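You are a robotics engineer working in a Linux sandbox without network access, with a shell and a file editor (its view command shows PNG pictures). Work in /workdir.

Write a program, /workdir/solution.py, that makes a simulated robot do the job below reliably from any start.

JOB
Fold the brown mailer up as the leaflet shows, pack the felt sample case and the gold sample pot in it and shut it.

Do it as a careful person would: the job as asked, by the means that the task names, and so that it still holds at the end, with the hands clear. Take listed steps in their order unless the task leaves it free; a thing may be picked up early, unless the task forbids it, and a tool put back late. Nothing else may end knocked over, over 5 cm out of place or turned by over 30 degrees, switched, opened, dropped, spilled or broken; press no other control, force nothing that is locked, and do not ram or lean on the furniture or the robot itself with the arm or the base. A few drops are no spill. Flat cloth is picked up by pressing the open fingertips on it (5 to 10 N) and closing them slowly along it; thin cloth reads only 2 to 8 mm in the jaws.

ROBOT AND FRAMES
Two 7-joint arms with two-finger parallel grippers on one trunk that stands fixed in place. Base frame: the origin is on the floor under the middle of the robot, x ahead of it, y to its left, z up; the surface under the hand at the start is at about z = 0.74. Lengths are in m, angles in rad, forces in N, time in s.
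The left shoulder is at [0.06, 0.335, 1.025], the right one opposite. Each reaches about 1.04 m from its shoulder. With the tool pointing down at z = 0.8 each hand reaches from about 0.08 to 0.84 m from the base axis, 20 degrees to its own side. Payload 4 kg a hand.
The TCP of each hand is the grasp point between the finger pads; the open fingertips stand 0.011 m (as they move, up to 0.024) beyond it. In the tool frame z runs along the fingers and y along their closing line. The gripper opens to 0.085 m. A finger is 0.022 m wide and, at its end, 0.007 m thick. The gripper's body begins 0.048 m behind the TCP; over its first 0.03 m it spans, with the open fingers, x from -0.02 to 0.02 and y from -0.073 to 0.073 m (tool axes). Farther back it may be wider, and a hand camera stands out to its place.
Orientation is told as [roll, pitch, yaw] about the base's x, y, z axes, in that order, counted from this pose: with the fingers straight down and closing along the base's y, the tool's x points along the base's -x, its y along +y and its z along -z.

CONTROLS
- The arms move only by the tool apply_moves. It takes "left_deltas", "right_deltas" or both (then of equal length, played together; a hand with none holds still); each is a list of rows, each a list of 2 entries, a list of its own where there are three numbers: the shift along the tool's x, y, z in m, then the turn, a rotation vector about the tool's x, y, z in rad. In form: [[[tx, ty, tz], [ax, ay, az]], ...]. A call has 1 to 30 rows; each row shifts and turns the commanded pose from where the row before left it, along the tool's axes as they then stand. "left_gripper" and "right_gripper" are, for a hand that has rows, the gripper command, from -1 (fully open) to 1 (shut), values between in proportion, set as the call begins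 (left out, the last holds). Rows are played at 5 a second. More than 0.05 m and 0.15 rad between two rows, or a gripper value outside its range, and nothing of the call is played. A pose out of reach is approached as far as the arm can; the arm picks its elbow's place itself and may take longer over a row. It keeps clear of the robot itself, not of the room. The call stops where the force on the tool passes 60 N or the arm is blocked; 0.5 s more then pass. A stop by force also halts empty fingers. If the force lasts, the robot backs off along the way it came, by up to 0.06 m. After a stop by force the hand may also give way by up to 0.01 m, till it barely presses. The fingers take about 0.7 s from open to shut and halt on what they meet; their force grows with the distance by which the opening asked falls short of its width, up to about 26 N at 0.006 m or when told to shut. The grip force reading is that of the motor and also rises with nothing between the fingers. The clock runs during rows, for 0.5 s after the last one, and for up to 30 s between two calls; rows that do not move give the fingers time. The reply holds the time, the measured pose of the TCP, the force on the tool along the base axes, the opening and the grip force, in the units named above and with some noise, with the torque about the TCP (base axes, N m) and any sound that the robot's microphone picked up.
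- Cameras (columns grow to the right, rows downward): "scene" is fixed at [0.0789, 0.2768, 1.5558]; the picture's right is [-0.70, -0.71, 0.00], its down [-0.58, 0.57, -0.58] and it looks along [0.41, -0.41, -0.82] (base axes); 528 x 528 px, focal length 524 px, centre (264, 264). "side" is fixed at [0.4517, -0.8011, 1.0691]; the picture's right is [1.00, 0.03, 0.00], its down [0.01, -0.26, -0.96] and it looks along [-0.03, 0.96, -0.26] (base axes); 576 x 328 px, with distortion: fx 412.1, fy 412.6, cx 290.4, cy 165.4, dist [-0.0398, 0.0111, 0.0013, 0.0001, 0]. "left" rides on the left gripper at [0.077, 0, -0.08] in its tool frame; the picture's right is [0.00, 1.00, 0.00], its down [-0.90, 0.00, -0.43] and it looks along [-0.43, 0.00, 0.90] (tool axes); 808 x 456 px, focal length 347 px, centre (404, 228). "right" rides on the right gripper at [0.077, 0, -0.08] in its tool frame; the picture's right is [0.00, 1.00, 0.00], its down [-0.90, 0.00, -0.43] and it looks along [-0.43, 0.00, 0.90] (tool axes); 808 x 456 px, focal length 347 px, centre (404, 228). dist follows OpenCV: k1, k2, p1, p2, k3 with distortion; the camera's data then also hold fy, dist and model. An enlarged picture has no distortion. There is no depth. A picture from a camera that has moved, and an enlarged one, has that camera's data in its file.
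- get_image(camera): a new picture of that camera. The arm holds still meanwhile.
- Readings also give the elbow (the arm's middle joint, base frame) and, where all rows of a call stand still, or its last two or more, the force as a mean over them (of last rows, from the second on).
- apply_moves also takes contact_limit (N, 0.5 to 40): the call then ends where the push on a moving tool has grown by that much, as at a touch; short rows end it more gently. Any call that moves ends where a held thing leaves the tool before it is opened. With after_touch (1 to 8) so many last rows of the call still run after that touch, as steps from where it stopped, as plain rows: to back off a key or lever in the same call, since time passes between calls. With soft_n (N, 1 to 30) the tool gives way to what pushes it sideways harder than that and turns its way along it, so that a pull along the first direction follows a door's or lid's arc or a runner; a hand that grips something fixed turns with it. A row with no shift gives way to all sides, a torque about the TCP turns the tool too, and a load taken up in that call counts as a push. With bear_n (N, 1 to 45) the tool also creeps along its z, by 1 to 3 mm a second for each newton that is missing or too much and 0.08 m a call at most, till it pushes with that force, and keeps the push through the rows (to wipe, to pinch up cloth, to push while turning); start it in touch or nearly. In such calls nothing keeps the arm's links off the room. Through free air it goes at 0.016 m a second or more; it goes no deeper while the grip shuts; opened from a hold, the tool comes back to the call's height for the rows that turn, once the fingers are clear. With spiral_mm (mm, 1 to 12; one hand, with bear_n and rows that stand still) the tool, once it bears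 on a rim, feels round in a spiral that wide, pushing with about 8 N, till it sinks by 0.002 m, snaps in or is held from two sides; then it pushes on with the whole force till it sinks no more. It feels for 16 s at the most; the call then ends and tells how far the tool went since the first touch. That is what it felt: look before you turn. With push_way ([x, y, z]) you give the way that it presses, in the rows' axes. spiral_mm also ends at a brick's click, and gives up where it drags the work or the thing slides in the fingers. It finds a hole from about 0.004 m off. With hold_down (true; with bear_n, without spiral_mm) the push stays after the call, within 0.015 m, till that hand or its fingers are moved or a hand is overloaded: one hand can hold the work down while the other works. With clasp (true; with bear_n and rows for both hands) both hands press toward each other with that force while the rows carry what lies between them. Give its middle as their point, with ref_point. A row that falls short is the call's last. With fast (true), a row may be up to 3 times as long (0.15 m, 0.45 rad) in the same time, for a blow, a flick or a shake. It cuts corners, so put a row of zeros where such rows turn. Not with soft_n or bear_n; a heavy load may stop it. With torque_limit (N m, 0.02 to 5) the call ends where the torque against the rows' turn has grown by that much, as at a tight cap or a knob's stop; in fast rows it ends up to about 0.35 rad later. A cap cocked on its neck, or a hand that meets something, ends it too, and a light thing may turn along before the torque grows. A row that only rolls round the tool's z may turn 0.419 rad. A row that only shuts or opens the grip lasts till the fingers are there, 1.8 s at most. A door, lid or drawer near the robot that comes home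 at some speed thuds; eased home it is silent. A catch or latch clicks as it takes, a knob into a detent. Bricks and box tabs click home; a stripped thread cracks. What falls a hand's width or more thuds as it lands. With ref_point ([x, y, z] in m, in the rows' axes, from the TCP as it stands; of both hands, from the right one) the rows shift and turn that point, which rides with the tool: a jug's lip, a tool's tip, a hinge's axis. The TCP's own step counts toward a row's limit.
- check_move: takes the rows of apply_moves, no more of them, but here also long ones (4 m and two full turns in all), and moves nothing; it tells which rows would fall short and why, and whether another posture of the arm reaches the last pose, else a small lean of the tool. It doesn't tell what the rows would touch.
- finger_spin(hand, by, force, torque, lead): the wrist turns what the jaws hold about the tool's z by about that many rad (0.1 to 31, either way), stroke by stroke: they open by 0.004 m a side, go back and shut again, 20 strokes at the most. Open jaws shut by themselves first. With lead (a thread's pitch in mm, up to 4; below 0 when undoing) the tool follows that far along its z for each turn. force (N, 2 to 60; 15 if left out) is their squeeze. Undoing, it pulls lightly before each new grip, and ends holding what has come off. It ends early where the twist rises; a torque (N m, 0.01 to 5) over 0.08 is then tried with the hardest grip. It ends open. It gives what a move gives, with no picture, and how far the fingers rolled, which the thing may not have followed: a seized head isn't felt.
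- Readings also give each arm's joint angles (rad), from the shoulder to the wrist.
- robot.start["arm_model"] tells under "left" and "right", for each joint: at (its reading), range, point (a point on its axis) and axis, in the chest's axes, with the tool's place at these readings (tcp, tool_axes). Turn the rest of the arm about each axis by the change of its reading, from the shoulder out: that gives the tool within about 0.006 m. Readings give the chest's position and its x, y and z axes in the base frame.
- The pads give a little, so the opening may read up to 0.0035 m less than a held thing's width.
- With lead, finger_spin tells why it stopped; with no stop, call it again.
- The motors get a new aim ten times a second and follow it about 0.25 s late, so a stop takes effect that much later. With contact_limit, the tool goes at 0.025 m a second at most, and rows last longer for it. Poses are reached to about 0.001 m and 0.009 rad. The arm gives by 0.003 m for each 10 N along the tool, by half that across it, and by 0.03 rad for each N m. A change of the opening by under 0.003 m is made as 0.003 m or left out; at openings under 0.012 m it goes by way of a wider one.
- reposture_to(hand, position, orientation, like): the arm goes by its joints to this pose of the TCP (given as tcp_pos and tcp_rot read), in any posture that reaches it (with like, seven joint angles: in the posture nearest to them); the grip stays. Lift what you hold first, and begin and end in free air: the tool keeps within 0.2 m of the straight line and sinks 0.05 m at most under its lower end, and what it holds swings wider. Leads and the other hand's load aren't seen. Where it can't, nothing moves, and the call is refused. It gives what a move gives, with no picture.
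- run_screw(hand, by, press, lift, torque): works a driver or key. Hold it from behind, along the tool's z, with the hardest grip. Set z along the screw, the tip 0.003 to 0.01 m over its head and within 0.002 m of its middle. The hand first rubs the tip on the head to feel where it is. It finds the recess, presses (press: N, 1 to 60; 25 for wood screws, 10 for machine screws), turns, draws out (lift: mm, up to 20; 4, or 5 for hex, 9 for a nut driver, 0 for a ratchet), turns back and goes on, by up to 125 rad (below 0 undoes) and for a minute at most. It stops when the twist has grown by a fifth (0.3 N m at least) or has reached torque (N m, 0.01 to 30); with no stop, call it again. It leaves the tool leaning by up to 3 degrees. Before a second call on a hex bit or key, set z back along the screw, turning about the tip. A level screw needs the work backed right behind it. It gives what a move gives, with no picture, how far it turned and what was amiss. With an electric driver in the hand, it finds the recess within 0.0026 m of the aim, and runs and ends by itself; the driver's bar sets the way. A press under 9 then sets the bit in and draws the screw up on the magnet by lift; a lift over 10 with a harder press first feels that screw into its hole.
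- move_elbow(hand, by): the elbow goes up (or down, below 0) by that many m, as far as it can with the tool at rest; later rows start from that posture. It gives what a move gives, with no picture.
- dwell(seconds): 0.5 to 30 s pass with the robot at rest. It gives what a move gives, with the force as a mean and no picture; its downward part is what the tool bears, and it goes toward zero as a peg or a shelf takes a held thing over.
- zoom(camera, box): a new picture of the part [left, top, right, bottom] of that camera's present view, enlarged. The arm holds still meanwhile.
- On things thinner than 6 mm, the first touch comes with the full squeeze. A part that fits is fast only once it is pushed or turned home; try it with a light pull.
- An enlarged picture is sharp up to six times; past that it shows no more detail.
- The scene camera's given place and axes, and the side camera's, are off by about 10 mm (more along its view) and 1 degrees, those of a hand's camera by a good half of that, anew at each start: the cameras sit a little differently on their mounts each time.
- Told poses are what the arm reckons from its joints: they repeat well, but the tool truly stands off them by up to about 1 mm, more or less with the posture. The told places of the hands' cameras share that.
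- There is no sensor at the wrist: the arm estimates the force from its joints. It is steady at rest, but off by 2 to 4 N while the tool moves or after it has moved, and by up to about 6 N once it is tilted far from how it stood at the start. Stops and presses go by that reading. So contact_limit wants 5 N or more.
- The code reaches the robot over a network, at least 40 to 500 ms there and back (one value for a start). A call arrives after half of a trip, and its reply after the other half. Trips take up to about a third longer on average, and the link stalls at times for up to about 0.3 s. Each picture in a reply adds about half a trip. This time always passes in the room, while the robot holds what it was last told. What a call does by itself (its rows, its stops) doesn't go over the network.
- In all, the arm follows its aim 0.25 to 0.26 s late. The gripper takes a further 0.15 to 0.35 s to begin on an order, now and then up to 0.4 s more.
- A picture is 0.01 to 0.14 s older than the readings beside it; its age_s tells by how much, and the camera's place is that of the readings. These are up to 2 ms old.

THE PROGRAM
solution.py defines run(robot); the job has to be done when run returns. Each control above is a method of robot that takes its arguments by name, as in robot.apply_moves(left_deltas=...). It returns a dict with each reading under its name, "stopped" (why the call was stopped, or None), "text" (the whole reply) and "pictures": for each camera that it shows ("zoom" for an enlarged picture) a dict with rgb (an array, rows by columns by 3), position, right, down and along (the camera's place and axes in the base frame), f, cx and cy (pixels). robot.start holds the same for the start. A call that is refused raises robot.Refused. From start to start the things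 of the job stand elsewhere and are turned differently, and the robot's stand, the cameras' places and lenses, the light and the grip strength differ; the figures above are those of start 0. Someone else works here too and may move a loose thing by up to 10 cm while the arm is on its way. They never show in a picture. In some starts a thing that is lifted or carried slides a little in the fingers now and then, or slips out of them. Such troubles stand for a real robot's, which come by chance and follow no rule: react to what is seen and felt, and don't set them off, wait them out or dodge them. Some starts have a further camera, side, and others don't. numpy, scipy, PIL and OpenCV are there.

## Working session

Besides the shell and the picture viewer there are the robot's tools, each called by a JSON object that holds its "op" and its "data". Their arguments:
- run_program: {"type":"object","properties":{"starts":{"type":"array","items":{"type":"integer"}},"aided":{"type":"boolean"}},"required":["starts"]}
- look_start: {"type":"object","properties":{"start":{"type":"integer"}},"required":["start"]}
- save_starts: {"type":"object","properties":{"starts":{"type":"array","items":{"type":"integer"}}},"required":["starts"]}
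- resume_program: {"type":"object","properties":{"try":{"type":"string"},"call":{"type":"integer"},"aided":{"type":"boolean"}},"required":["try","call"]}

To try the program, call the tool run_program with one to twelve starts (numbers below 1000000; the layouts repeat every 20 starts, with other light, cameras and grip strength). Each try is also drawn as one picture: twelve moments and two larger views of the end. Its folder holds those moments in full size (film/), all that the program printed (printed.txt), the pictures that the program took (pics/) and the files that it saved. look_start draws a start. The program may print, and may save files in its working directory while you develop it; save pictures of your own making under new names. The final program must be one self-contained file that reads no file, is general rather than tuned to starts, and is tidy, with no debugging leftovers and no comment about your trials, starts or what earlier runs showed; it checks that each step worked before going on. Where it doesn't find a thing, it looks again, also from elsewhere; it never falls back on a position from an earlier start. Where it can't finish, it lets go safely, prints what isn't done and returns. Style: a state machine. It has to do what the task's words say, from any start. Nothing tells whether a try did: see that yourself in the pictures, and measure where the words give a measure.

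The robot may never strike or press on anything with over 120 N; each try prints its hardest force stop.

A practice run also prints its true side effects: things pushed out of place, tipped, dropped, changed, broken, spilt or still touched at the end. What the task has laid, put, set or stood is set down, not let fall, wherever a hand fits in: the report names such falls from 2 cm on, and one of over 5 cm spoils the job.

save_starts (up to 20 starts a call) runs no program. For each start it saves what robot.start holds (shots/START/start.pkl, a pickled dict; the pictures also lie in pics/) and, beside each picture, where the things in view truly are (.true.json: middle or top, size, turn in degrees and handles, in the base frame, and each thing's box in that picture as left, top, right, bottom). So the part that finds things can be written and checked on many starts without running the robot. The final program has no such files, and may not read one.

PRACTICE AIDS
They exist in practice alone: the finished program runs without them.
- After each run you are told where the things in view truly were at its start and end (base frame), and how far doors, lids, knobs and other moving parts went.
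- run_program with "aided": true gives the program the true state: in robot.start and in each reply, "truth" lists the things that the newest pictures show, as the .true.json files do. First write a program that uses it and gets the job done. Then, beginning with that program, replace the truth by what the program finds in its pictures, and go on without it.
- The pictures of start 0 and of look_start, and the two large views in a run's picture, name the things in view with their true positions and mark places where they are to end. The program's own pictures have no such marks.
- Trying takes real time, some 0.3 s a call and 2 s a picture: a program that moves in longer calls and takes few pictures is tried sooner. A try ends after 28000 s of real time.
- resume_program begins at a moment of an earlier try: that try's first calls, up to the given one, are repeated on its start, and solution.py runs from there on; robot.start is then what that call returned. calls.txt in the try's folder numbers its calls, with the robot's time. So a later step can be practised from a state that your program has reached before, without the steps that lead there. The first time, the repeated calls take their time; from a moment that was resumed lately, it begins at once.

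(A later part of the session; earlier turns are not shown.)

```bash
cd /workdir; cat runs/037_start103/log.txt | grep -v "^  roll" | bash /tmp/lg | awk '/^8 /{p=1} p' | head -110
```

```text
8 ight wall in #223 t338 [458 -58] -88.0 0 tuck15 lbe-31 L[1,-2,1]w0 R[-1,0,2]w30 E284 q6 [-0.4 -0.2]
  # 226 reposture_to E 266 [ 1.1  0.2  0.6  2.3 -0.5  0.3 -0.1]
  ear      #238 t369 [458 -58] -88.0 0 lfe-41 lbe133 L[0,-2,1]w0 R[-3,-4,33]w0 E266 q6 [0.3 0.5]
  ear      #241 t380 [458 -58] -88.0 0 lfe148 lbe69 L[2,0,1]w0 R[-3,-4,33]w0 E250 q6 [-0.2  0.5]
9 left ears in #246 t383 [458 -58] -88.0 0 lfe74 lbe69 L[0,0,1]w0 R[-3,-4,32]w0 E286 q6 [0.3 0.5]
  lifted   #251 t394 [458 -58] -88.0 0 lfe74 lbe69 lin62 L[-4,11,18]w86 R[-2,-5,33]w0 E191 q6 [0.5 0.5]
  pinched  #255 t399 [459 -58] -88.0 0 lfe74 lbe69 lout6 ltop12 lin72 L[3,-3,0]w3 R[-2,-4,32]w0 E252 q6 [0.4 0.5]
  raised   #256 t402 [459 -57] -88.0 0 ltop-4 lin-12 L[1,1,-8]w4 R[-4,0,32]w0 E233 q6 [0.4 0.5]
  regrip   #260 t408 [459 -57] -88.0 0 lin-4 L[-1,0,2]w3 R[-3,0,31]w0 E230 q6 [0.4 0.5]
  bent     #261 t411 [459 -57] -88.0 0 lfe74 lbe74 lout19 ltop71 lin11 L[-3,2,5]w4 R[-3,0,32]w0 E82 q6 [0.7 0.5]
  shut     #277 t436 [459 -57] -88.0 0 lfe84 lbe84 lout46 ltop96 lin20 L[2,0,4]w46 R[-2,-1,32]w0 E125 q6 [-0.3  0.5]
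  press    #283 t444 [462 -62] -86.0 0 tuck15 lfe82 lbe82 lout37 lin33 L[-2,0,2]w43 R[-4,0,22]w0 E126 q6 [-0.3 -0.3]
  press    #286 t448 [462 -62] -86.0 1 tuck15 lfe83 lbe83 lout36 lin37 L[-2,-3,1]w42 R[-4,1,26]w0 E128 q6 [-0.3 -0.3]
  press    #289 t452 [462 -61] -86.0 1 tuck14 lfe83 lbe83 lout35 lin38 L[0,-3,3]w42 R[-5,0,33]w0 E129 q6 [-0.3 -0.3]
  press    #292 t455 [462 -61] -86.0 0 tuck14 lfe83 lbe83 lout34 lin38 L[-2,-1,3]w42 R[-4,0,37]w0 E129 q6 [-0.3 -0.3]
  press    #295 t459 [462 -61] -86.0 0 tuck14 lfe84 lbe84 lout33 lin39 L[-2,0,4]w42 R[-4,1,36]w0 E129 q6 [-0.3 -0.3]
TROUBLE the tabs did not click
trouble    #306 t476 [461 -69] -83.0 0 tuck14 ltop58 lin10 L[1,-1,1]w30 R[1,1,2]w0 E287 q6 [-0.5 -0.3]
    q [ 0.4  0.3 -0.4  2.2 -2.6 -0.5  1.9] [-0.3  0.7 -1.   2.   0.9  0.4  1.9]
  # 315 move_elbow E 372 [-0.2  0.5 -0.6  1.8 -3.1 -0.8  1.1]
    see #318 True 2 [ 0.4  1.2 -0.1] n133 e1.1 b0.028 d0.4 1.6s lout(90,32) ltop(88,58) lin(92,10)
    see #326 True 2 [ 0.1 -0.6 -0.1] n79 e1.2 b0.029 d0.3 1.7s lfe(0,83) lin(92,10)
    HELPED
  # 328 move_elbow E 375 [-0.2  0.4 -0.8  2.  -2.9 -0.7  1.1]
  # 330 move_elbow E 339 [-0.   0.3 -0.6  2.1 -3.  -0.5  1.6]
    see #334 True 1 [-0.4 -1.   0.2] n118 e1.0 b0.008 d0.2 0.8s lfe(3,83) lbe(60,83)
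    HELPED
9 left ears in #335 t512 [462 -69] -83.0 0 lfe83 lbe83 lin10 L[0,-1,0]w30 R[-4,-3,33]w0 E388 q6 [-1.2  0.4]
    see #337 True 1 [-0.2 -1.   0.1] n140 e0.9 b0.001 d0.2 0.8s lin(-3,10)
  shut     #350 t533 [462 -68] -83.0 0 lin77 L[0,-5,2]w19 R[-3,-1,32]w0 E86 q6 [-0.3  0.6]
  press    #356 t542 [462 -66] -83.0 0 tuck14 lin79 L[0,-2,4]w18 R[-4,-4,22]w0 E87 q6 [-0.3 -0.1]
  press    #359 t546 [462 -65] -83.0 0 tuck14 lin80 L[0,-2,4]w18 R[-4,-4,28]w0 E87 q6 [-0.3 -0.1]
  press    #362 t549 [463 -65] -83.0 0 tuck14 lin80 L[0,-2,4]w18 R[-6,-5,33]w0 E86 q6 [-0.3 -0.1]
  press    #365 t553 [463 -65] -83.0 1 tuck14 lin80 L[0,-1,4]w18 R[-6,-6,36]w0 E87 q6 [-0.3 -0.1]
  press    #368 t557 [463 -64] -83.0 0 tuck14 lin80 L[1,0,4]w18 R[-6,-6,36]w0 E86 q6 [-0.3 -0.1]
TROUBLE the tabs did not click
trouble    #378 t569 [463 -66] -83.0 0 tuck12 ltop76 L[0,-2,0]w30 R[0,0,1]w0 E240 q6 [-0.5 -0.1]
    q [ 0.8  0.3  0.   2.1 -2.9 -0.5  2. ] [-0.4  0.8 -1.1  2.   1.   0.6  2. ]
  # 387 move_elbow E 361 [-0.1  0.4 -0.6  1.9 -3.1 -0.7  0.9]
  # 397 move_elbow E 376 [-0.2  0.4 -0.8  2.  -2.9 -0.6  1.1]
  # 399 move_elbow E 347 [-0.1  0.3 -0.7  2.1 -3.  -0.5  1.5]
9 left ears in #404 t601 [463 -66] -83.0 0 ltop76 L[0,-1,1]w30 R[-3,-2,32]w0 E389 q6 [-1.2  0.6]
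    see #406 True 1 [ 0.1 -1.6 -0.1] n126 e1.2 b0.000 d0.2 1.1s lout(78,88) lin(92,55)
    HELPED
  shut     #418 t623 [464 -66] -83.0 0 ltop72 lin108 L[-1,0,2]w10 R[-3,-2,32]w0 E85 q6 [-0.3  0.7]
  # 419 heard: click, click
  press    #424 t632 [464 -65] -83.0 4 tuck12 ltop95 L[0,1,1]w14 R[-3,-1,24]w0 E85 q6 [-0.3 -0.1]
10 left wall in #434 t643 [465 -66] -82.0 0 tuck12 L[0,-1,1]w30 R[0,1,0]w0 E241 q6 [-0.5 -0.1]
    spot case False [538. 293. 748.] -128.0 0
  # 443 move_elbow E 365 [-0.2  0.4 -0.9  2.2 -2.5 -0.6  2.9]
  # 445 move_elbow E 390 [-0.3  0.5 -1.1  2.1 -2.3 -0.8  3.1]
  # 447 move_elbow E 456 [-0.3  1.  -1.6  2.1 -2.  -1.3  3.1]
  # 448 left hand out of reach, row 3 (row 3: joint 6, 7 at its end ; short by 0.002 m and 0.122 rad)
TROUBLE row 1 steps farther than a row can; nothing moved
trouble    #449 t662 [465 -66] -82.0 0 L[0,0,1]w77 R[2,2,1]w0 E457 q6 [-2.   0.7]
    q [-0.1  1.5 -2.1  2.1 -1.8 -2.   3.1] [ 0.9  0.3  1.1  2.3 -0.9  0.7  1. ]
  # 452 left hand out of reach, row 1 (row 1: joint 6, 7 at its end ; short by 0.031 m and 0.0 rad)
  # 454 move_elbow E 445 [-0.4  0.8 -1.6  2.  -2.2 -1.2  3.1]
    spot case False [538. 293. 748.] -128.0 0
  # 466 move_elbow E 338 [-0.   0.2 -0.6  2.3 -2.8 -0.3  2.3]
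  # 469 move_elbow E 361 [-0.2  0.3 -0.9  2.2 -2.5 -0.6  2.8]
  # 471 move_elbow E 387 [-0.3  0.5 -1.1  2.1 -2.3 -0.7  3. ]
  # 473 move_elbow E 443 [-0.3  0.8 -1.4  2.1 -2.1 -1.1  3.1]
  # 475 left hand out of reach, row 1 (row 1: joint 6, 7 at its end ; short by 0.002 m and 0.122 rad)
TROUBLE the left hand does not reach
trouble    #476 t694 [465 -66] -82.0 0 L[0,-1,1]w77 R[2,0,2]w0 E445 q6 [-2.1  0.6]
    q [-0.1  1.5 -2.1  2.  -1.8 -2.   3.1] [ 0.7  0.2  0.8  2.3 -0.9  0.6  1. ]
  # 479 left hand out of reach, row 1 (row 1: joint 6, 7 at its end ; short by 0.04 m and 0.0 rad)
  # 481 move_elbow E 443 [-0.4  0.8 -1.6  2.  -2.1 -1.2  3. ]
    spot case False [538. 293. 748.] -128.0 0
  # 493 move_elbow E 342 [-0.1  0.2 -0.6  2.3 -2.8 -0.3  2.3]
  # 496 move_elbow E 362 [-0.2  0.3 -0.9  2.2 -2.5 -0.6  2.8]
  # 498 move_elbow E 387 [-0.3  0.5 -1.1  2.1 -2.3 -0.7  3. ]
  # 500 move_elbow E 444 [-0.4  0.8 -1.4  2.1 -2.1 -1.1  3.1]
  # 502 left hand out of reach, row 1 (row 1: joint 6, 7 at its end ; short by 0.002 m and 0.122 rad)
TROUBLE the left hand does not reach
trouble    #503 t725 [465 -66] -82.0 0 L[0,-1,0]w77 R[1,-1,1]w0 E445 q6 [-2.1  0.5]
    q [-0.1  1.5 -2.1  2.1 -1.8 -2.   3.1] [ 0.4  0.2  0.6  2.3 -0.8  0.6  0.9]
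  # 506 left hand out of reach, row 1 (row 1: joint 6, 7 at its end ; short by 0.04 m and 0.0 rad)
  # 508 move_elbow E 443 [-0.4  0.8 -1.5  2.  -2.1 -1.2  3.1]
    spot case False [538. 293. 748.] -128.0 0
  # 520 move_elbow E 335 [ 0.   0.2 -0.5  2.3 -2.8 -0.3  2.3]
  # 523 move_elbow E 352 [-0.1  0.3 -0.8  2.2 -2.5 -0.6  3. ]
  # 525 move_elbow E 408 [-0.3  0.6 -1.2  2.1 -2.2 -0.9  3.1]
  # 527 move_elbow E 451 [-0.3  1.2 -1.8  2.1 -1.9 -1.6  3.1]
  # 528 left hand out of reach, row 2 (row 2: joint 6, 7 at its end ; short by 0.002 m and 0.122 rad)
TROUBLE the left hand does not reach
trouble    #529 t756 [465 -66] -82.0 0 L[0,-1,2]w77 R[1,1,1]w0 E453 q6 [-2.1  0.5]
    q [-0.1  1.5 -2.1  2.1 -1.8 -2.   3.1] [ 0.3  0.2  0.4  2.3 -0.8  0.6  0.8]
  # 532 left hand out of reach, row 1 (row 1: joint 6, 7 at its end ; short by 0.04 m and 0.0 rad)
```

```bash
cd /workdir; for s in 117 103; do echo == $s; grep -E "^  (roll|bent|shut)|  # " runs/037_start$s/log.txt | sed -E 's/ (back|front)[0-9]+//g' | awk '/bent/{n++} n>=1' | grep -v "hardest" | head -29 | cut -c1-170; done
```

```text
== 117
  bent     #168 t259 [451 -63] -89.0 0 rfe71 rbe65 rout20 rtop74 rin7 lfe-41 lbe-33 L[-3,2,31]w0 R[0,-8,4]w3 E226 q6 [0.5 0.5]
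  roll     #171 t266 [452 -63] -89.0 0 rfe75 rbe73 rout39 rtop37 rin9 lfe-41 lbe-33 L[-3,1,31]w0 R[-1,-2,0]w48 E226 q6 [0.5 0.6]
  roll     #172 t268 [452 -63] -89.0 0 rfe77 rbe75 rout43 rtop40 rin10 lfe-41 lbe-33 L[-3,1,31]w0 R[0,-1,0]w48 E226 q6 [0.5 0.6]
  roll     #173 t269 [452 -63] -89.0 0 rfe84 rbe83 rout66 rtop44 rin12 lfe-41 lbe-33 L[-3,1,31]w0 R[0,-2,-1]w48 E226 q6 [0.5 0.5]
  roll     #174 t271 [452 -63] -89.0 0 rfe88 rbe88 rout84 rtop58 rin22 lfe-41 lbe-33 L[-3,1,31]w0 R[-2,-2,1]w48 E226 q6 [0.5 0.2]
  roll     #175 t272 [452 -63] -89.0 0 rfe89 rbe90 rout89 rtop63 rin28 lfe-41 lbe-33 L[-3,1,31]w0 R[-1,-2,0]w48 E226 q6 [0.5 0.1]
  roll     #177 t275 [452 -63] -89.0 0 rfe94 rbe96 rout91 rtop69 rin36 lfe-41 lbe-33 L[-3,2,31]w0 R[-1,-3,1]w43 E226 q6 [ 0.5 -0. ]
  roll     #178 t277 [452 -63] -89.0 0 rfe97 rbe96 rout91 rtop70 rin67 lfe-41 lbe-33 L[-3,1,31]w0 R[0,-5,4]w34 E226 q6 [ 0.5 -0.2]
  roll     #179 t278 [452 -63] -89.0 0 rfe94 rbe95 rout91 rtop69 rin82 lfe-41 lbe-33 L[-3,1,31]w0 R[0,-4,3]w34 E226 q6 [ 0.5 -0.2]
  roll     #180 t279 [452 -63] -89.0 0 rfe91 rbe91 rout90 rtop69 rin91 lfe-41 lbe-33 L[-3,2,31]w0 R[-1,-4,0]w25 E226 q6 [ 0.5 -0.2]
  roll     #182 t282 [452 -63] -89.0 0 rfe90 rbe90 rout90 rtop67 rin107 lfe-41 lbe-33 L[-3,2,31]w0 R[1,-5,-1]w13 E226 q6 [ 0.5 -0.2]
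  shut     #183 t283 [452 -63] -89.0 0 rfe90 rbe90 rout90 rtop67 rin113 lfe-41 lbe-33 L[-3,2,31]w0 R[1,-6,-1]w9 E226 q6 [ 0.5 -0.2]
  # 192 heard: click, click
  # 210 reposture_to E 259 [ 1.2  0.2  0.8  2.3 -0.6  0.3 -0. ]
  bent     #245 t387 [455 -58] -88.0 0 rfe90 rbe90 rout90 rtop90 rin89 lfe75 lbe74 lout20 ltop70 lin11 L[-2,5,4]w4 R[-3,-3,31]w0 E64 q6 [0.7 0.5]
  roll     #248 t394 [455 -58] -88.0 0 rfe90 rbe90 rout90 rtop90 rin89 lfe74 lout7 ltop45 lin17 L[0,-1,0]w48 R[-3,-3,31]w0 E264 q6 [0.6 0.5]
  roll     #249 t395 [455 -58] -88.0 0 rfe90 rbe90 rout90 rtop90 rin89 lfe74 lbe70 lout14 ltop59 lin30 L[-1,0,0]w48 R[-2,-2,31]w0 E261 q6 [0.6 0.5]
  roll     #250 t397 [455 -58] -88.0 0 rfe89 rbe89 rout89 rtop90 rin89 lfe75 lbe72 lout27 ltop68 lin32 L[0,1,-4]w48 R[-3,-3,31]w0 E259 q6 [0.5 0.5]
  roll     #251 t398 [455 -58] -88.0 0 rfe89 rbe89 rout89 rtop90 rin89 lfe74 lbe74 lout26 ltop95 lin27 L[-2,4,4]w48 R[-2,-2,31]w0 E259 q6 [0.4 0.5]
  roll     #252 t400 [455 -58] -88.0 0 rfe89 rbe89 rout89 rtop90 rin89 lfe106 lbe106 lout55 ltop97 lin16 L[0,2,3]w51 R[-3,-3,32]w0 E243 q6 [0.4 0.5]
  roll     #253 t402 [455 -58] -88.0 0 rfe89 rbe89 rout89 rtop90 rin89 lfe97 lbe97 lout55 ltop91 lin23 L[1,1,6]w45 R[-2,-2,31]w0 E207 q6 [0.1 0.5]
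  roll     #254 t404 [455 -58] -88.0 0 rfe89 rbe89 rout89 rtop90 rin89 lfe94 lbe94 lout53 ltop83 lin32 L[2,-2,5]w40 R[-2,-2,31]w0 E160 q6 [-0.3  0.5]
  roll     #255 t405 [455 -58] -88.0 0 rfe90 rbe89 rout89 rtop90 rin89 lfe92 lbe92 lout52 ltop96 lin18 L[4,2,25]w41 R[-2,-2,30]w0 E133 q6 [-0.4  0.5]
  roll     #256 t406 [455 -58] -88.0 0 rfe90 rbe90 rout90 rtop90 rin89 lfe84 lbe84 lout49 ltop94 lin21 L[6,-3,14]w40 R[-2,-3,31]w0 E134 q6 [-0.4  0.5]
  roll     #257 t408 [455 -58] -88.0 0 rfe90 rbe90 rout89 rtop90 rin89 lfe83 lbe83 lout41 ltop93 lin26 L[3,-2,5]w35 R[-2,-2,31]w0 E135 q6 [-0.4  0.5]
  shut     #258 t409 [455 -58] -88.0 0 rfe90 rbe90 rout90 rtop90 rin89 lfe83 lbe83 lout40 ltop93 lin26 L[3,-3,4]w35 R[-2,-2,31]w0 E135 q6 [-0.4  0.5]
  # 297 move_elbow E 368 [-0.2  0.4 -0.7  1.8 -3.  -0.9  1.4]
  # 297 left hand out of reach, approached as far as the arm can: row 1
  # 299 move_elbow E 377 [-0.2  0.5 -0.7  1.8 -3.  -0.8  1.1]
== 103
  bent     #184 t282 [455 -62] -88.0 0 rfe70 rbe68 rout19 rtop68 rin15 lfe-41 lbe-32 L[-1,2,32]w0 R[2,-10,8]w4 E205 q6 [0.4 0.5]
  roll     #187 t290 [455 -62] -88.0 0 rfe76 rbe74 rout42 rtop34 rin7 lfe-41 lbe-31 L[-1,2,32]w0 R[0,1,1]w48 E205 q6 [0.4 0.6]
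  roll     #188 t292 [455 -62] -88.0 0 rfe78 rbe76 rout46 rtop35 rin8 lfe-41 lbe-31 L[-1,2,32]w0 R[1,-1,2]w48 E205 q6 [0.4 0.6]
  roll     #189 t293 [455 -62] -88.0 0 rfe85 rbe84 rout69 rtop39 rin10 lfe-41 lbe-31 L[-1,1,32]w0 R[-1,1,1]w48 E205 q6 [0.4 0.5]
  roll     #190 t295 [456 -62] -88.0 0 rfe89 rbe90 rout89 rtop51 rin20 lfe-41 lbe-31 L[-1,2,32]w0 R[-1,0,2]w48 E205 q6 [0.4 0.2]
  roll     #191 t296 [456 -62] -88.0 0 rfe90 rbe94 rout90 rtop60 rin29 lfe-41 lbe-31 L[-1,1,32]w0 R[-1,-1,3]w48 E205 q6 [0.4 0.1]
  roll     #192 t297 [456 -62] -88.0 0 rfe90 rbe94 rout90 rtop64 rin44 lfe-41 lbe-31 L[-1,1,32]w0 R[0,-5,2]w42 E205 q6 [ 0.4 -0. ]
  roll     #193 t299 [456 -62] -88.0 0 rfe91 rbe94 rout90 rtop63 rin71 lfe-41 lbe-31 L[0,1,32]w0 R[0,-6,7]w37 E205 q6 [ 0.4 -0.2]
  roll     #195 t302 [456 -62] -88.0 0 rfe90 rbe94 rout90 rtop64 rin86 lfe-41 lbe-31 L[-1,2,32]w0 R[0,-7,6]w34 E205 q6 [ 0.4 -0.3]
  roll     #196 t303 [456 -62] -88.0 0 rfe90 rbe92 rout90 rtop62 rin97 lfe-41 lbe-31 L[-1,2,32]w0 R[2,-6,0]w25 E205 q6 [ 0.4 -0.2]
  roll     #197 t304 [456 -62] -88.0 0 rfe90 rbe90 rout90 rtop60 rin110 lfe-41 lbe-31 L[0,2,32]w0 R[0,-4,2]w16 E205 q6 [ 0.4 -0.2]
  shut     #198 t306 [456 -62] -88.0 0 rfe90 rbe90 rout90 rtop61 rin119 lfe-41 lbe-31 L[0,2,32]w0 R[1,-7,4]w9 E205 q6 [ 0.4 -0.2]
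  # 210 heard: click, click
  # 226 reposture_to E 266 [ 1.1  0.2  0.6  2.3 -0.5  0.3 -0.1]
  bent     #261 t411 [459 -57] -88.0 0 rfe90 rbe90 rout90 rtop89 rin90 lfe74 lbe74 lout19 ltop71 lin11 L[-3,2,5]w4 R[-3,0,32]w0 E82 q6 [0.7 0.5]
  roll     #264 t419 [459 -57] -88.0 0 rfe90 rbe90 rout90 rtop89 rin90 lfe74 lout7 ltop44 lin19 L[0,-1,2]w48 R[-3,0,32]w0 E291 q6 [0.6 0.5]
  roll     #265 t420 [459 -57] -88.0 0 rfe90 rbe90 rout89 rtop89 rin90 lfe74 lbe69 lout14 ltop57 lin31 L[1,0,3]w48 R[-3,0,32]w0 E287 q6 [0.6 0.5]
  roll     #266 t422 [459 -57] -88.0 0 rfe89 rbe89 rout89 rtop89 rin90 lfe75 lbe71 lout26 ltop67 lin33 L[2,1,0]w48 R[-3,0,32]w0 E285 q6 [0.5 0.5]
  roll     #267 t423 [459 -57] -88.0 0 rfe89 rbe89 rout89 rtop89 rin90 lfe74 lbe71 lout23 ltop88 lin35 L[3,3,4]w48 R[-2,0,32]w0 E314 q6 [0.2 0.5]
  roll     #268 t424 [459 -57] -88.0 0 rfe89 rbe89 rout89 rtop89 rin90 lfe118 lbe117 lout52 ltop102 lin12 L[2,1,3]w53 R[-2,0,32]w0 E284 q6 [0.2 0.5]
  roll     #269 t426 [459 -57] -88.0 0 rfe90 rbe89 rout89 rtop89 rin90 lfe97 lbe97 lout53 ltop92 lin23 L[2,1,7]w47 R[-2,0,32]w0 E230 q6 [0.  0.5]
  roll     #270 t427 [459 -57] -88.0 0 rfe90 rbe89 rout89 rtop89 rin90 lfe96 lbe96 lout53 ltop83 lin33 L[3,0,10]w44 R[-2,0,32]w0 E156 q6 [-0.2  0.5]
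  roll     #274 t432 [459 -57] -88.0 0 rfe90 rbe90 rout89 rtop89 rin90 lfe86 lbe87 lout50 ltop99 lin15 L[3,4,16]w55 R[-2,-1,32]w0 E126 q6 [-0.4  0.5]
  roll     #275 t434 [459 -57] -88.0 0 rfe90 rbe90 rout90 rtop89 rin90 lfe85 lbe87 lout50 ltop99 lin15 L[4,3,12]w47 R[-2,-1,32]w0 E123 q6 [-0.4  0.5]
  roll     #276 t434 [459 -57] -88.0 0 rfe90 rbe90 rout90 rtop89 rin90 lfe84 lbe84 lout47 ltop96 lin19 L[2,0,5]w46 R[-2,-1,32]w0 E125 q6 [-0.3  0.5]
  shut     #277 t436 [459 -57] -88.0 0 rfe90 rbe90 rout90 rtop89 rin90 lfe84 lbe84 lout46 ltop96 lin20 L[2,0,4]w46 R[-2,-1,32]w0 E125 q6 [-0.3  0.5]
  # 315 move_elbow E 372 [-0.2  0.5 -0.6  1.8 -3.1 -0.8  1.1]
  # 315 left hand out of reach, approached as far as the arm can: row 1
  # 328 move_elbow E 375 [-0.2  0.4 -0.8  2.  -2.9 -0.7  1.1]
```

View /workdir/runs/037_start103/sheet.jpg

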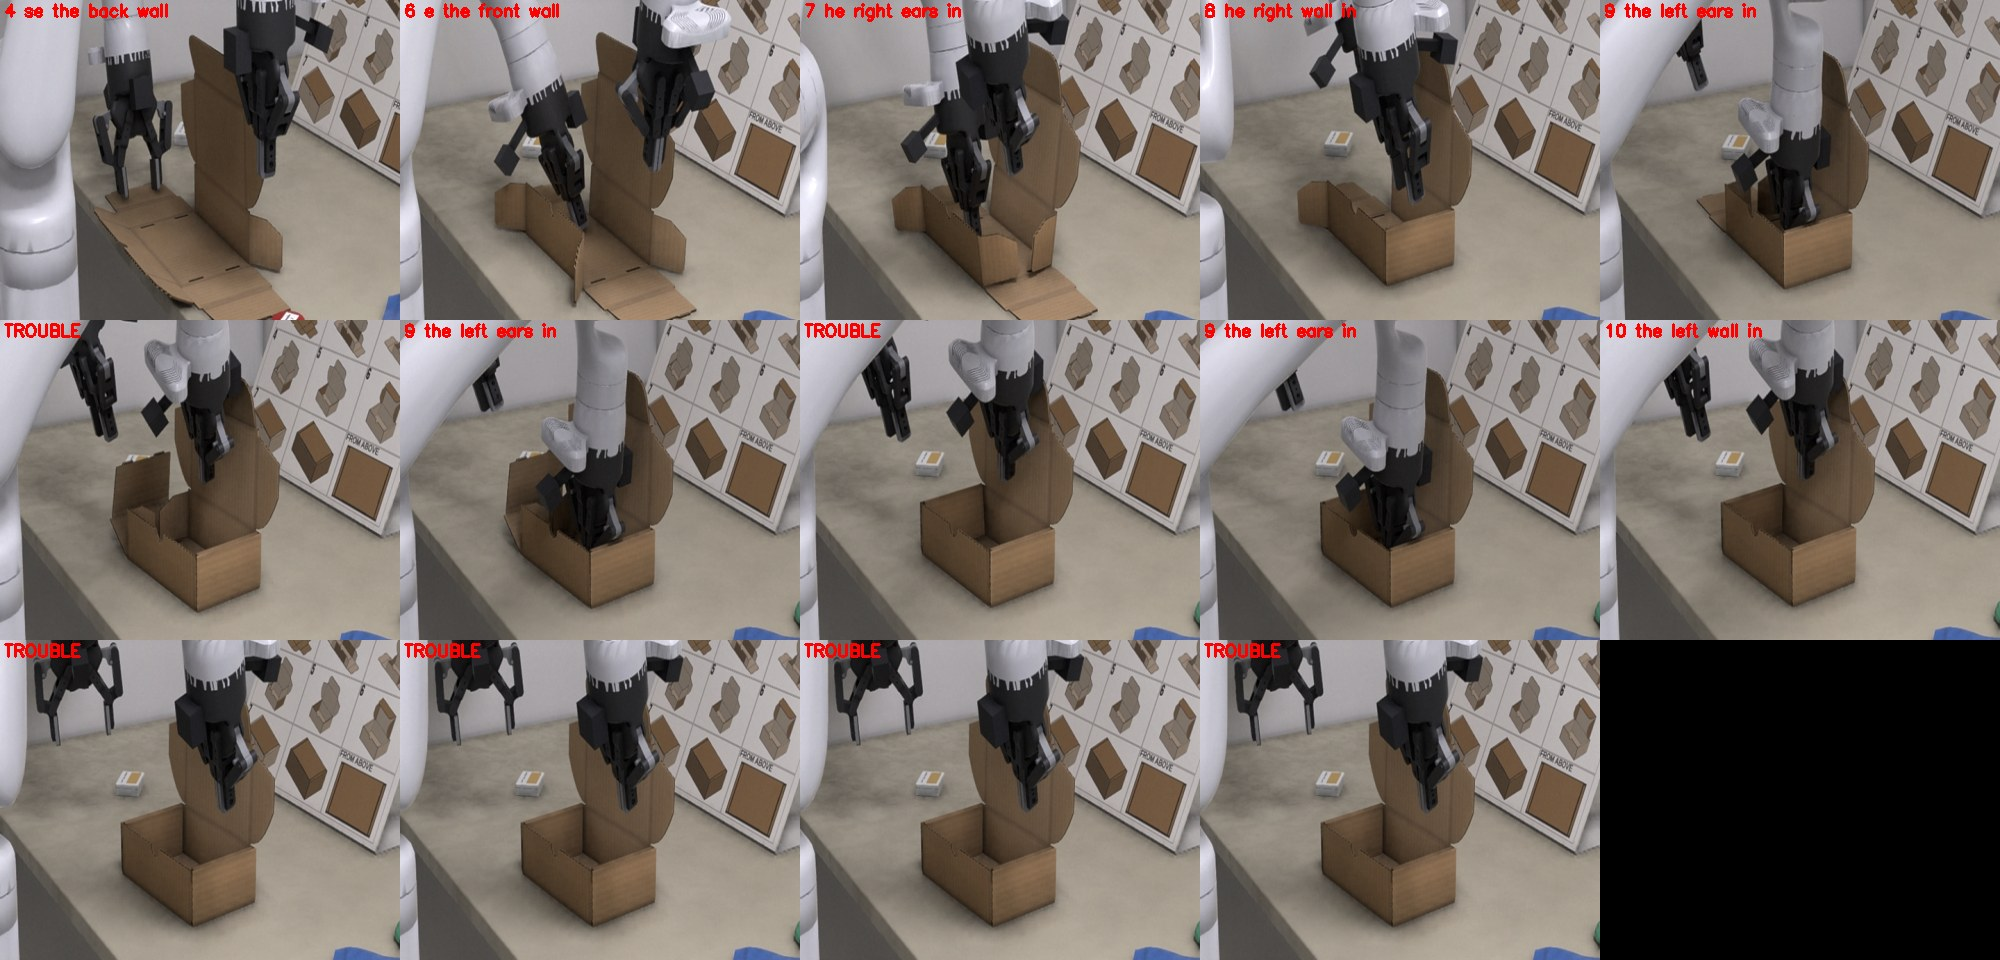

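```bash
cd /workdir; ls runs/032_start14 runs/032_start17; for s in 14 17; do grep -n -E "bent|roll|regrip" runs/032_start$s/printed.txt runs/032_start$s/log.txt 2>/dev/null | cut -c1-200 | sed -E 's/ (back|front)[0-9]+//g' | awk '/regrip/{c=0} c++<6'; done; diff <(sed -n '/def raise_side/,/def seat_tabs/p' dev/old/fold.py) <(sed -n '/def raise_side/,/def seat_tabs/p' dev/fold.py)
```

```text
runs/032_start14:
calls.txt
film
film.png
pics
printed.txt
s1.png
s2.png
s3.png
sheet.png
solution.py

runs/032_start17:
calls.txt
film
film.png
pics
printed.txt
s1.png
s2.png
sheet.png
solution.py
runs/032_start14/printed.txt:34:regrip    #139 t210 [0.455, -0.014, 0.741] -90.0 0 lbe-35 lfe-42 rbe90 rfe90 rin-5 rout90 L[-4,4,31]w0e[0,0,0] R[0,-4,1]w3e[1,0,1] E371
runs/032_start14/printed.txt:35:bent      #141 t213 [0.455, -0.014, 0.741] -90.0 0 lbe-35 lfe-42 rbe66 rfe73 rin10 rout18 rtop73 L[-4,3,31]w0e[0,0,0] R[0,-7,4]w3e[0,-2,1] E371
runs/032_start14/printed.txt:37:roll      #146 t221 [0.456, -0.014, 0.741] -90.0 0 lbe-35 lfe-42 rbe72 rfe74 rin11 rout36 rtop37 L[-4,3,31]w0e[0,0,0] R[0,-2,-1]w48e[0,1,-1] E371
runs/032_start14/printed.txt:38:roll      #148 t223 [0.456, -0.014, 0.741] -90.0 0 lbe-35 lfe-42 rbe80 rfe81 rin22 rout54 rtop51 L[-4,3,31]w0e[0,0,0] R[0,-1,1]w48e[0,0,0] E371
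runs/032_start14/printed.txt:39:roll      #150 t225 [0.456, -0.014, 0.741] -90.0 0 lbe-35 lfe-42 rbe86 rfe86 rin29 rout74 rtop61 L[-4,3,31]w0e[0,0,0] R[1,-3,1]w48e[0,1,0] E371
runs/032_start14/printed.txt:40:roll      #152 t226 [0.456, -0.014, 0.741] -90.0 0 lbe-35 lfe-42 rbe89 rfe89 rin29 rout89 rtop61 L[-4,3,31]w0e[0,0,0] R[1,-2,1]w48e[0,1,0] E371
runs/032_start17/printed.txt:36:roll      #145 t203 [0.455, -0.061, 0.741] -89.0 0 lbe-28 lfe-37 rfe78 rin9 rout38 L[-1,2,32]w0e[1,-3,0] R[2,0,3]w48e[1,0,0] E325
runs/032_start17/printed.txt:37:roll      #147 t205 [0.455, -0.061, 0.741] -89.0 0 lbe-28 lfe-37 rbe77 rfe79 rin11 rout45 L[-1,1,31]w0e[1,-3,0] R[2,-3,1]w48e[0,-1,0] E325
runs/032_start17/printed.txt:38:roll      #149 t207 [0.455, -0.061, 0.741] -89.0 0 lbe-28 lfe-37 rbe82 rfe83 rin8 rout64 L[-1,1,31]w0e[1,-3,0] R[2,-7,6]w48e[1,-2,3] E325
runs/032_start17/printed.txt:39:roll      #151 t208 [0.455, -0.061, 0.741] -89.0 0 lbe-28 lfe-37 rbe124 rfe136 rin-43 rout96 L[-1,1,31]w0e[1,-3,0] R[3,-12,19]w48e[3,-5,6] E325
runs/032_start17/printed.txt:40:roll      #153 t210 [0.455, -0.061, 0.741] -89.0 0 lbe-28 lfe-37 rbe144 rfe155 rin-45 rout99 rtop8 L[-1,1,32]w0e[1,-3,0] R[10,-13,23]w42e[8,-5,10] E325
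runs/032_start17/printed.txt:41:roll      #155 t211 [0.455, -0.061, 0.742] -90.0 0 lbe-27 lfe-38 rbe142 rfe157 rin-120 rout99 rtop90 L[-1,1,31]w0e[1,-3,0] R[17,-10,25]w29e[13,-2,15] E32
8,9c8
<         self.lift(hand, inner, BACK, OPEN, 4)
<         self.fork(hand, inner, BACK, grip(0, 66, 27))
---
>         self.take_flap(hand, inner, BACK, grip(0, 66, 27))
```

```bash
cd /workdir; sed -n 238,252p runs/037_start117/calls.txt | cut -c1-260; sed -n 166,175p runs/037_start117/calls.txt | cut -c1-260
```

```text
238 372.9 s apply_moves
239 374.4 s apply_moves
240 377.5 s apply_moves
241 379.2 s apply_moves
242 381.6 s apply_moves
243 382.4 s apply_moves
244 383.8 s apply_moves
245 386.7 s apply_moves
246 390.4 s apply_moves
247 391.9 s apply_moves
248 393.9 s apply_moves
249 395.4 s apply_moves
250 396.8 s apply_moves
251 398.3 s apply_moves
252 400.3 s apply_moves
166 254.6 s apply_moves
167 256.0 s apply_moves
168 258.9 s apply_moves
169 262.7 s apply_moves
170 264.1 s apply_moves
171 266.4 s apply_moves
172 267.9 s apply_moves
173 269.4 s apply_moves
174 270.8 s apply_moves
175 272.1 s apply_moves
```

```bash
cd /workdir; sed -n 48,90p runs/032_start14/printed.txt | cut -c1-200 | sed -E 's/ (back|front)[0-9]+//g; s/ r(fe|be|out|top|in)(8[5-9]|9[0-4])//g'; grep -n -A16 "def raise_side" runs/032_start14/solution.py; grep -n -A12 "def roll_side" runs/032_start14/solution.py
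```

```text
nudge     #165 t238 [0.456, -0.015, 0.741] -90.0 0 lbe-35 lfe-42 rin111 rtop68 L[-3,3,31]w0e[0,0,0] R[0,0,2]w14e[0,0,0] E371
  # 166 stopped in row 3 (right hand): the held thing left the tool; the commanded pose is now the measured one
nudge     #168 t240 [0.456, -0.015, 0.741] -90.0 0 lbe-35 lfe-42 rin112 rtop68 L[-3,3,31]w0e[0,0,0] R[0,-4,-1]w14e[0,-1,0] E371
press     #174 t248 [0.455, -0.014, 0.741] -89.0 0 lbe-35 rin104 rtop71 tuck4 L[-2,1,17]w0e[2,-1,10] R[0,-3,-2]w14e[0,0,0] E459
shut      #177 t251 [0.455, -0.014, 0.742] -89.0 0 lbe-35 rin110 rtop70 tuck4 L[-2,4,16]w0e[2,0,9] R[-1,-5,0]w9e[0,-1,0] E460
open      #179 t253 [0.456, -0.014, 0.743] -90.0 1 lbe-35 rin106 rtop73 tuck4 L[-2,3,15]w0e[2,0,9] R[0,-3,0]w14e[0,0,0] E459
press     #181 t254 [0.456, -0.014, 0.743] -90.0 1 lbe-35 rin102 rtop77 tuck4 L[-1,3,19]w0e[2,-1,11] R[0,-3,-1]w14e[0,0,0] E461
  # 182 heard: click, click
shut      #184 t256 [0.456, -0.014, 0.742] -90.0 0 lbe-35 rin100 rtop80 tuck4 L[-1,3,18]w0e[2,0,11] R[0,-4,0]w9e[0,-2,0] E462
open      #186 t258 [0.471, -0.017, 0.743] -99.0 1 lbe-35 rin98 rtop81 tuck4 L[1,4,0]w0e[2,1,-1] R[-1,-4,-1]w14e[0,-1,0] E457
free      #191 t265 [0.469, -0.016, 0.741] -98.0 0 lbe-35 rin98 rtop81 tuck4 L[-2,0,0]w0e[1,-1,0] R[2,-1,-1]w26e[0,-1,0] E453
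frame [469.1 -16.  -97.5]
frame [469.  -16.6 -97.4]
ear       #206 t293 [0.469, -0.017, 0.741] -97.0 0 lbe133 lfe-42 rin98 rtop81 L[-1,4,-2]w0e[-1,-1,0] R[-4,-4,33]w0e[0,1,-2] E411
ear       #210 t304 [0.469, -0.016, 0.741] -97.0 0 lbe67 lfe150 rin98 rtop81 L[2,2,-1]w0e[0,0,0] R[-4,-4,33]w0e[1,1,-2] E155
ears      #212 t306 [0.469, -0.016, 0.741] -97.0 0 lfe76 rin98 rtop81 L[0,1,0]w0e[0,-1,0] R[-4,-3,32]w0e[1,1,-2] E119
frame [469.5 -16.3 -97.3]
lifted    #218 t315 [0.47, -0.016, 0.741] -97.0 0 lbe67 lfe76 lin60 rin98 rtop81 L[-2,13,16]w86e[2,8,6] R[-3,-3,32]w0e[0,0,0] E81
pinched   #223 t321 [0.47, -0.016, 0.741] -97.0 0 lbe67 lfe76 lin73 lout5 ltop12 rin98 rtop81 L[3,-1,1]w3e[1,-1,-1] R[-4,-3,32]w0e[0,0,0] E129
raised    #225 t324 [0.469, -0.015, 0.743] -97.0 1 lfe89 lin-11 lout85 ltop-3 rin98 rtop81 L[2,2,-11]w3e[0,3,-4] R[-6,-4,34]w0e[0,1,1] E135
let go    #228 t330 [0.469, -0.014, 0.741] -97.0 0 lfe82 lin12 rin98 rtop81 L[0,1,0]w48e[-1,0,-1] R[-4,-2,31]w0e[0,2,0] E93
roll      #231 t334 [0.469, -0.014, 0.741] -97.0 0 lin12 lout38 rin98 rtop81 L[1,1,1]w48e[0,1,0] R[-4,-2,31]w0e[0,2,0] E175
roll      #233 t336 [0.469, -0.014, 0.741] -97.0 0 lfe83 lin14 lout43 rin98 rtop81 L[-2,2,0]w48e[0,1,-1] R[-4,-1,30]w0e[0,2,0] E169
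roll      #235 t338 [0.469, -0.014, 0.741] -97.0 0 lbe86 lfe86 lin11 lout62 rin98 rtop81 L[1,7,4]w48e[2,3,1] R[-3,-2,31]w0e[0,2,0] E162
roll      #237 t339 [0.469, -0.014, 0.741] -97.0 0 lbe90 lfe91 lin-37 lout90 ltop3 rin98 rtop81 L[1,12,19]w48e[4,7,9] R[-3,-2,30]w0e[0,2,0] E154
roll      #239 t341 [0.469, -0.014, 0.741] -97.0 0 lbe90 lfe91 lin-28 lout90 ltop7 rin98 rtop81 L[11,10,25]w42e[10,7,14] R[-3,-2,30]w0e[0,2,0] E127
roll      #241 t342 [0.469, -0.014, 0.742] -96.0 0 lbe90 lfe91 lin-80 lout90 ltop57 rin98 rtop81 L[18,11,45]w29e[15,12,23] R[-4,-2,31]w0e[0,2,0] E89
roll      #243 t344 [0.468, -0.014, 0.742] -95.0 0 lbe90 lfe90 lin-120 lout91 ltop101 rin98 rtop81 L[21,7,50]w20e[15,10,25] R[-5,-1,33]w0e[0,2,0] E52
  # 244 stopped in row 5 (left hand): the force on the tool passed its limit at 60 N (the readings are from after the stop); the commanded pose is now the measured one
TROUBLE stopped in row 5 (left hand): the force on the tool passed its limit at 60 N (the readings are from after the stop); the commanded pose is now the measured one
trouble   #245 t346 [0.47, -0.016, 0.742] -96.0 0 lbe88 lfe88 lin-83 lout79 ltop90 rin98 rtop81 L[3,2,10]w17e[0,0,0] R[-1,-2,3]w0e[0,0,0] E28
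401:    def roll_side(self, hand):
402-        outer, inner = Flap((HALF_X, -12), (1, 0)), Flap((159.1, -12), (1, 0), 57.2)
403-
404-        def grip(angle, radius, up, lean=0):
405-            at = outer.point(angle, radius, 0) + up * np.array([sin(lean), 0, cos(lean)])
406-            return self.at(hand, at, BACK, (lean, np.interp(angle, (0, 45), (-4, -10))), width=CARD)
407-        self.arms.clicks = 0
408-        self.lift(hand, inner, BACK, OPEN, 4)
409-        self.fork(hand, inner, BACK, grip(0, 66, 27))
410-        self.arms.move({hand: [grip(a, 67, 27, max(0, a - 60) * 0.6) for a in range(15, 91, 15)]}, step=15)
411-        self.note("raised")
412-        if self.precrease(hand):
413-            def inward(pose, by):
```

```bash
cd /workdir; for r in 033 034 035; do echo == $r; grep -E "^(bent|roll|regrip|let go|raised|frame|TROUBLE|  # )" runs/${r}_start14/printed.txt | head -12 | cut -c1-200 | sed -E 's/ (back|front)[0-9]+//g; s/ r(fe|be|out|top|in)[0-9]+//g'; done;  grep -n -A22 "def raise_side" runs/035_start14/solution.py; grep -n -A8 "def roll_side" runs/035_start14/solution.py
```

```text
== 033
frame [469.5 -16.3 -97.3]
raised    #13 t324 [0.47, -0.016, 0.742] -97.0 0 lfe89 lin-13 lout89 ltop-4 L[1,2,-8]w3e[1,0,-3] R[-4,-3,33]w0e[1,0,0] E130
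  # 15 stopped in row 5 (left hand): the held thing left the tool; the commanded pose is now the measured one
regrip    #18 t330 [0.47, -0.016, 0.741] -97.0 0 lbe90 lfe90 lin-3 lout90 L[1,2,1]w3e[0,0,0] R[-3,-2,31]w0e[0,0,0] E130
bent      #20 t334 [0.47, -0.016, 0.741] -97.0 0 lbe73 lfe76 lin8 lout19 ltop74 L[-1,2,4]w3e[0,1,1] R[-2,-2,31]w0e[0,0,0] E12
roll      #24 t340 [0.47, -0.016, 0.741] -97.0 0 lfe77 lin10 lout23 ltop37 L[0,2,0]w48e[0,0,-1] R[-2,-2,32]w0e[0,0,0] E179
roll      #26 t342 [0.47, -0.016, 0.741] -97.0 0 lbe74 lfe77 lin22 lout24 ltop54 L[0,3,-1]w48e[0,0,0] R[-2,-2,31]w0e[0,0,0] E176
roll      #28 t344 [0.47, -0.016, 0.741] -97.0 0 lbe79 lfe80 lin32 lout36 ltop63 L[0,0,1]w48e[0,1,0] R[-2,-2,31]w0e[0,0,0] E170
roll      #30 t346 [0.47, -0.016, 0.741] -97.0 0 lbe86 lfe86 lin33 lout66 ltop66 L[1,1,2]w48e[1,0,0] R[-2,-2,30]w0e[0,0,0] E165
roll      #32 t348 [0.47, -0.016, 0.741] -97.0 0 lbe89 lfe89 lin33 lout84 ltop64 L[2,4,0]w48e[0,0,-1] R[-2,-2,32]w0e[0,0,0] E153
roll      #34 t350 [0.47, -0.016, 0.741] -97.0 0 lbe90 lfe90 lin37 lout90 ltop70 L[0,2,1]w41e[0,0,1] R[-2,-2,31]w0e[0,0,0] E127
roll      #36 t352 [0.47, -0.016, 0.741] -97.0 0 lbe90 lfe90 lin44 lout90 ltop96 L[0,2,3]w30e[1,0,1] R[-2,-2,32]w0e[0,0,0] E92
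== 034
frame [469.5 -16.3 -97.3]
raised    #13 t324 [0.47, -0.016, 0.742] -97.0 0 lfe89 lin-13 lout88 ltop-4 L[2,2,-8]w3e[1,0,-3] R[-4,-3,33]w0e[1,1,0] E130
  # 15 stopped in row 5 (left hand): the held thing left the tool; the commanded pose is now the measured one
regrip    #18 t331 [0.47, -0.016, 0.741] -97.0 0 lbe90 lfe90 lin-4 lout90 L[2,1,2]w3e[1,0,0] R[-4,-3,31]w0e[0,0,0] E130
bent      #20 t334 [0.47, -0.016, 0.741] -97.0 0 lbe74 lfe76 lin8 lout19 ltop74 L[2,3,6]w3e[0,1,1] R[-4,-3,31]w0e[0,0,0] E11
roll      #24 t342 [0.47, -0.016, 0.741] -97.0 0 lfe77 lin9 lout23 ltop38 L[0,2,0]w48e[0,0,-1] R[-4,-3,32]w0e[0,0,0] E181
roll      #26 t343 [0.47, -0.016, 0.741] -97.0 0 lbe75 lfe77 lin22 lout24 ltop54 L[0,1,0]w48e[0,0,0] R[-4,-3,31]w0e[0,0,0] E177
roll      #28 t346 [0.47, -0.016, 0.741] -97.0 0 lbe79 lfe81 lin31 lout36 ltop64 L[0,2,1]w48e[0,0,-1] R[-4,-3,31]w0e[0,0,0] E171
roll      #30 t348 [0.47, -0.016, 0.741] -97.0 0 lbe86 lfe86 lin34 lout64 ltop68 L[2,2,1]w48e[0,1,-1] R[-4,-3,32]w0e[0,0,0] E166
roll      #32 t349 [0.47, -0.016, 0.741] -97.0 0 lbe88 lfe89 lin33 lout82 ltop66 L[-1,3,2]w48e[0,1,0] R[-4,-3,31]w0e[0,0,0] E155
roll      #34 t351 [0.47, -0.016, 0.741] -97.0 0 lbe90 lfe90 lin37 lout90 ltop73 L[-1,1,3]w42e[0,1,-1] R[-4,-3,31]w0e[0,0,0] E128
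roll      #36 t353 [0.47, -0.016, 0.741] -97.0 0 lbe89 lfe89 lin40 lout89 ltop96 L[-1,0,2]w36e[0,0,0] R[-3,-2,30]w0e[0,0,0] E87
== 035
frame [469.5 -16.3 -97.3]
  # 11 stopped in row 6 (left hand): the held thing left the tool; the commanded pose is now the measured one
  # 32 heard: click, click
frame [470.5 -16.2 -97.1]
frame [465. -55. -90.]
frame [464.7 -55.  -89.9]
frame [465. -55. -90.]
frame [463.7 -55.3 -90.3]
frame [463.7 -55.  -90.1]
frame [463.6 -54.5 -89.7]
frame [464.7 -55.  -90.1]
frame [465.6 -55.3 -89.6]
406:    def raise_side(self, hand):
407-        """Pulls the outer wall up by the inner one, then clamps the narrow top strip and breaks its crease."""
408-        outer, inner = Flap((HALF_X, -12), (1, 0)), Flap((159.1, -12), (1, 0), 57.2)
409-
410-        def grip(angle, radius, up, lean=0, inward=0):
411-            at = outer.point(angle, radius, 0) + up * np.array([sin(lean), 0, cos(lean)]) - [inward, 0, 0]
412-            return self.at(hand, at, BACK, (lean, np.interp(angle, (0, 45), (-4, -10))), width=CARD)
413-        self.lift(hand, inner, BACK, OPEN, 4)
414-        self.fork(hand, inner, BACK, grip(0, 66, 27))
415-        self.arms.move({hand: [grip(a, 66, 27 - a / 45, max(0, a - 60) * 0.6) for a in range(15, 91, 15)]}, step=15)
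416-        self.note("raised")
417-        self.arms.move({hand: grip(90, 66, 25, 18, 9)}, {hand: 8}, step=4)
418-        self.arms.move({hand: [grip(90, 66, 9, 18, 6), grip(90, 59.1, 2.5, 6, 3.5)]}, step=6)
419-        self.arms.move({hand: [grip(90, 59.1, 2.5, 4)] * 4}, {hand: 0})
420-        self.note("regrip")
421-        self.arms.move({hand: [grip(a, 59.1, 2.5, -0.15 * (90 - a)) for a in range(78, 17, -12)]}, step=10)
422-        self.note("bent")
423-        self.arms.move({hand: [hand.aim] * 2 + [grip(50, 59.1, 25), grip(55, 59.1, 75)]}, {hand: 40}, step=20)
424-
425-    def roll_side(self, hand):
426-        """The inner finger rolls the inner wall over and down while the outer one backs the outer wall."""
427-        self.arms.move({hand: self.at(hand, (205, -12, 115), BACK, (18, 0), width=48)}, {hand: 48})
428-        for inner, outer in (((186, 62), (231, 44)), ((150, 72), (193, 52)), ((112, 82), (154, 60)), ((78, 73), (120, 49)),
425:    def roll_side(self, hand):
426-        """The inner finger rolls the inner wall over and down while the outer one backs the outer wall."""
427-        self.arms.move({hand: self.at(hand, (205, -12, 115), BACK, (18, 0), width=48)}, {hand: 48})
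428-        for inner, outer in (((186, 62), (231, 44)), ((150, 72), (193, 52)), ((112, 82), (154, 60)), ((78, 73), (120, 49)),
429-                             ((58, 66), (99, 42)), ((57, 56), (96, 42)), ((60, 38), (95.5, 34)), ((62, 22), (95.5, 22)),
430-                             ((72, 25), (95.5, 25)), ((82, 29), (95.5, 29))):
431-            self.astride(hand, inner, outer)
432-            self.note("roll")
433-
```

```bash
cd /workdir; head -c 400 runs/035_start14/calls.txt; echo; grep -n "^21[0-9] " runs/032_start14/calls.txt; head -3 runs/035_start14/printed.txt | cut -c1-200; tail -45 runs/035_start14/solution.py | head -30
```

```text
1 0.1 s get_image
2 0.4 s get_image
3 6.5 s apply_moves
4 6.7 s get_image
5 6.9 s get_image
6 9.5 s apply_moves
7 11.3 s apply_moves
8 13.2 s apply_moves
9 14.2 s apply_moves
10 18.1 s apply_moves
11 18.2 s get_image
12 18.5 s zoom
13 20.1 s apply_moves
14 20.2 s get_image
15 20.5 s get_image
16 21.9 s apply_moves
17 23.7 s apply_moves
18 25.6 s apply_moves
19 26.9 s apply_moves
20 27.0 s get_imag
210:210 304.0 s zoom
211:211 306.4 s apply_moves
212:212 306.5 s zoom
213:213 306.8 s get_image
214:214 307.0 s get_image
215:215 308.6 s apply_moves
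216:216 310.6 s apply_moves
217:217 314.9 s apply_moves
218:218 315.1 s zoom
219:219 316.2 s apply_moves
frame [469.5 -16.3 -97.3]
  # 11 stopped in row 6 (left hand): the held thing left the tool; the commanded pose is now the measured one
  # 32 heard: click, click
        else:
            c=s.cam(name); d=s.at/1000-c['position']; z=d@c['along']; u=d@c['right']/z*c['f']+c['cx']; v=d@c['down']/z*c['f']+c['cy']; h=s.half/1000/z*c['f']; H,W=c['rgb'].shape[:2]
            q=s.robot.zoom(camera=name,box=[max(0,int(u-h*1.25)),max(0,int(v-h)),min(W-1,int(u+h*1.25)),min(H-1,int(v+h))]); im=q['pictures']['zoom']['rgb']
        im=cv2.resize(im,(420,int(420*im.shape[0]/im.shape[1])),interpolation=cv2.INTER_AREA); im=np.clip(im*(130/np.median(im)),0,255).astype('uint8')
        cv2.putText(im,tag,(4,16),0,0.55,(255,0,0),2); s.imgs.append(im)
        return {t['name'].replace('brown mailer ',''):t for t in q.get('truth',[])}
    def note(s,tag):
        T={}
        for c in s.cams: T.update(s.pic(c,tag))
        s.T=T; b=T.get('brown mailer',{})
        print(f'{tag:9s} #{s.robot.n} t{s.arms.reply["time"]:.0f}',b.get('centre'),b.get('yaw'),b.get('tilt'),' '.join(f'{SHORT[k]}{t["now"]:.0f}' for k,t in sorted(T.items()) if k in SHORT and abs(t['now'])>2),
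              *[f'{h.name[0].upper()}{h.force.round().astype(int).tolist()}w{h.opening:.0f}e{(h.pose-h.aim)[:3].round().astype(int).tolist()}'.replace(' ','') for h in s.arms.hands],f'E{s.robot.elb:.0f}'); s.robot.elb=0
    def frame(s):
        T={}
        for c in {*s.cams,'scene'}:
            T.update({t['name'].replace('brown mailer ',''):t for t in s.robot.get_image(camera=c).get('truth',[])})
        b=T['brown mailer']; K={'front wall':(0,-56.5),'back wall':(0,56.5),'left outer wall':(-93.2,0),'right outer wall':(93.2,0)}
        for k,sg in(('left',-1),('right',1)):
            if abs(T.get(k+' outer wall',{}).get('now',9))<1: K[k+' wall top']=(sg*152.3,0); K[k+' inner wall']=(sg*159.1,0)
        def f(p):
            F=Frame(p[0],p[1],0,p[2]); e=[F.world([*v,0])[:2]-np.array(T[k]['pivot'][:2])*1000 for k,v in K.items() if k in T]
            return np.concatenate(e+[p[:2]-np.array(b['centre'][:2])*1000,[p[2]-b['yaw']]])
        p=least_squares(f,[b['centre'][0]*1000,b['centre'][1]*1000,b['yaw']]).x; print('frame',p.round(1)); s.at=np.array([p[0]+30,p[1],830]); s.T=T
        return Frame(p[0],p[1],740,p[2])
    def sheet(s,name='sheet.png',cols=4):
        if not s.imgs: return
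        H=max(i.shape[0] for i in s.imgs); f=[np.pad(i,((0,H-i.shape[0]),(0,0),(0,0))) for i in s.imgs]; f+=[f[0]*0]*(-len(f)%cols)
        Image.fromarray(np.vstack([np.hstack(f[i:i+cols]) for i in range(0,len(f),cols)])).save(name); s.imgs=[]
def run(robot):
    d=Dev(robot); f=Folder(d.arms); f.note=d.note
```

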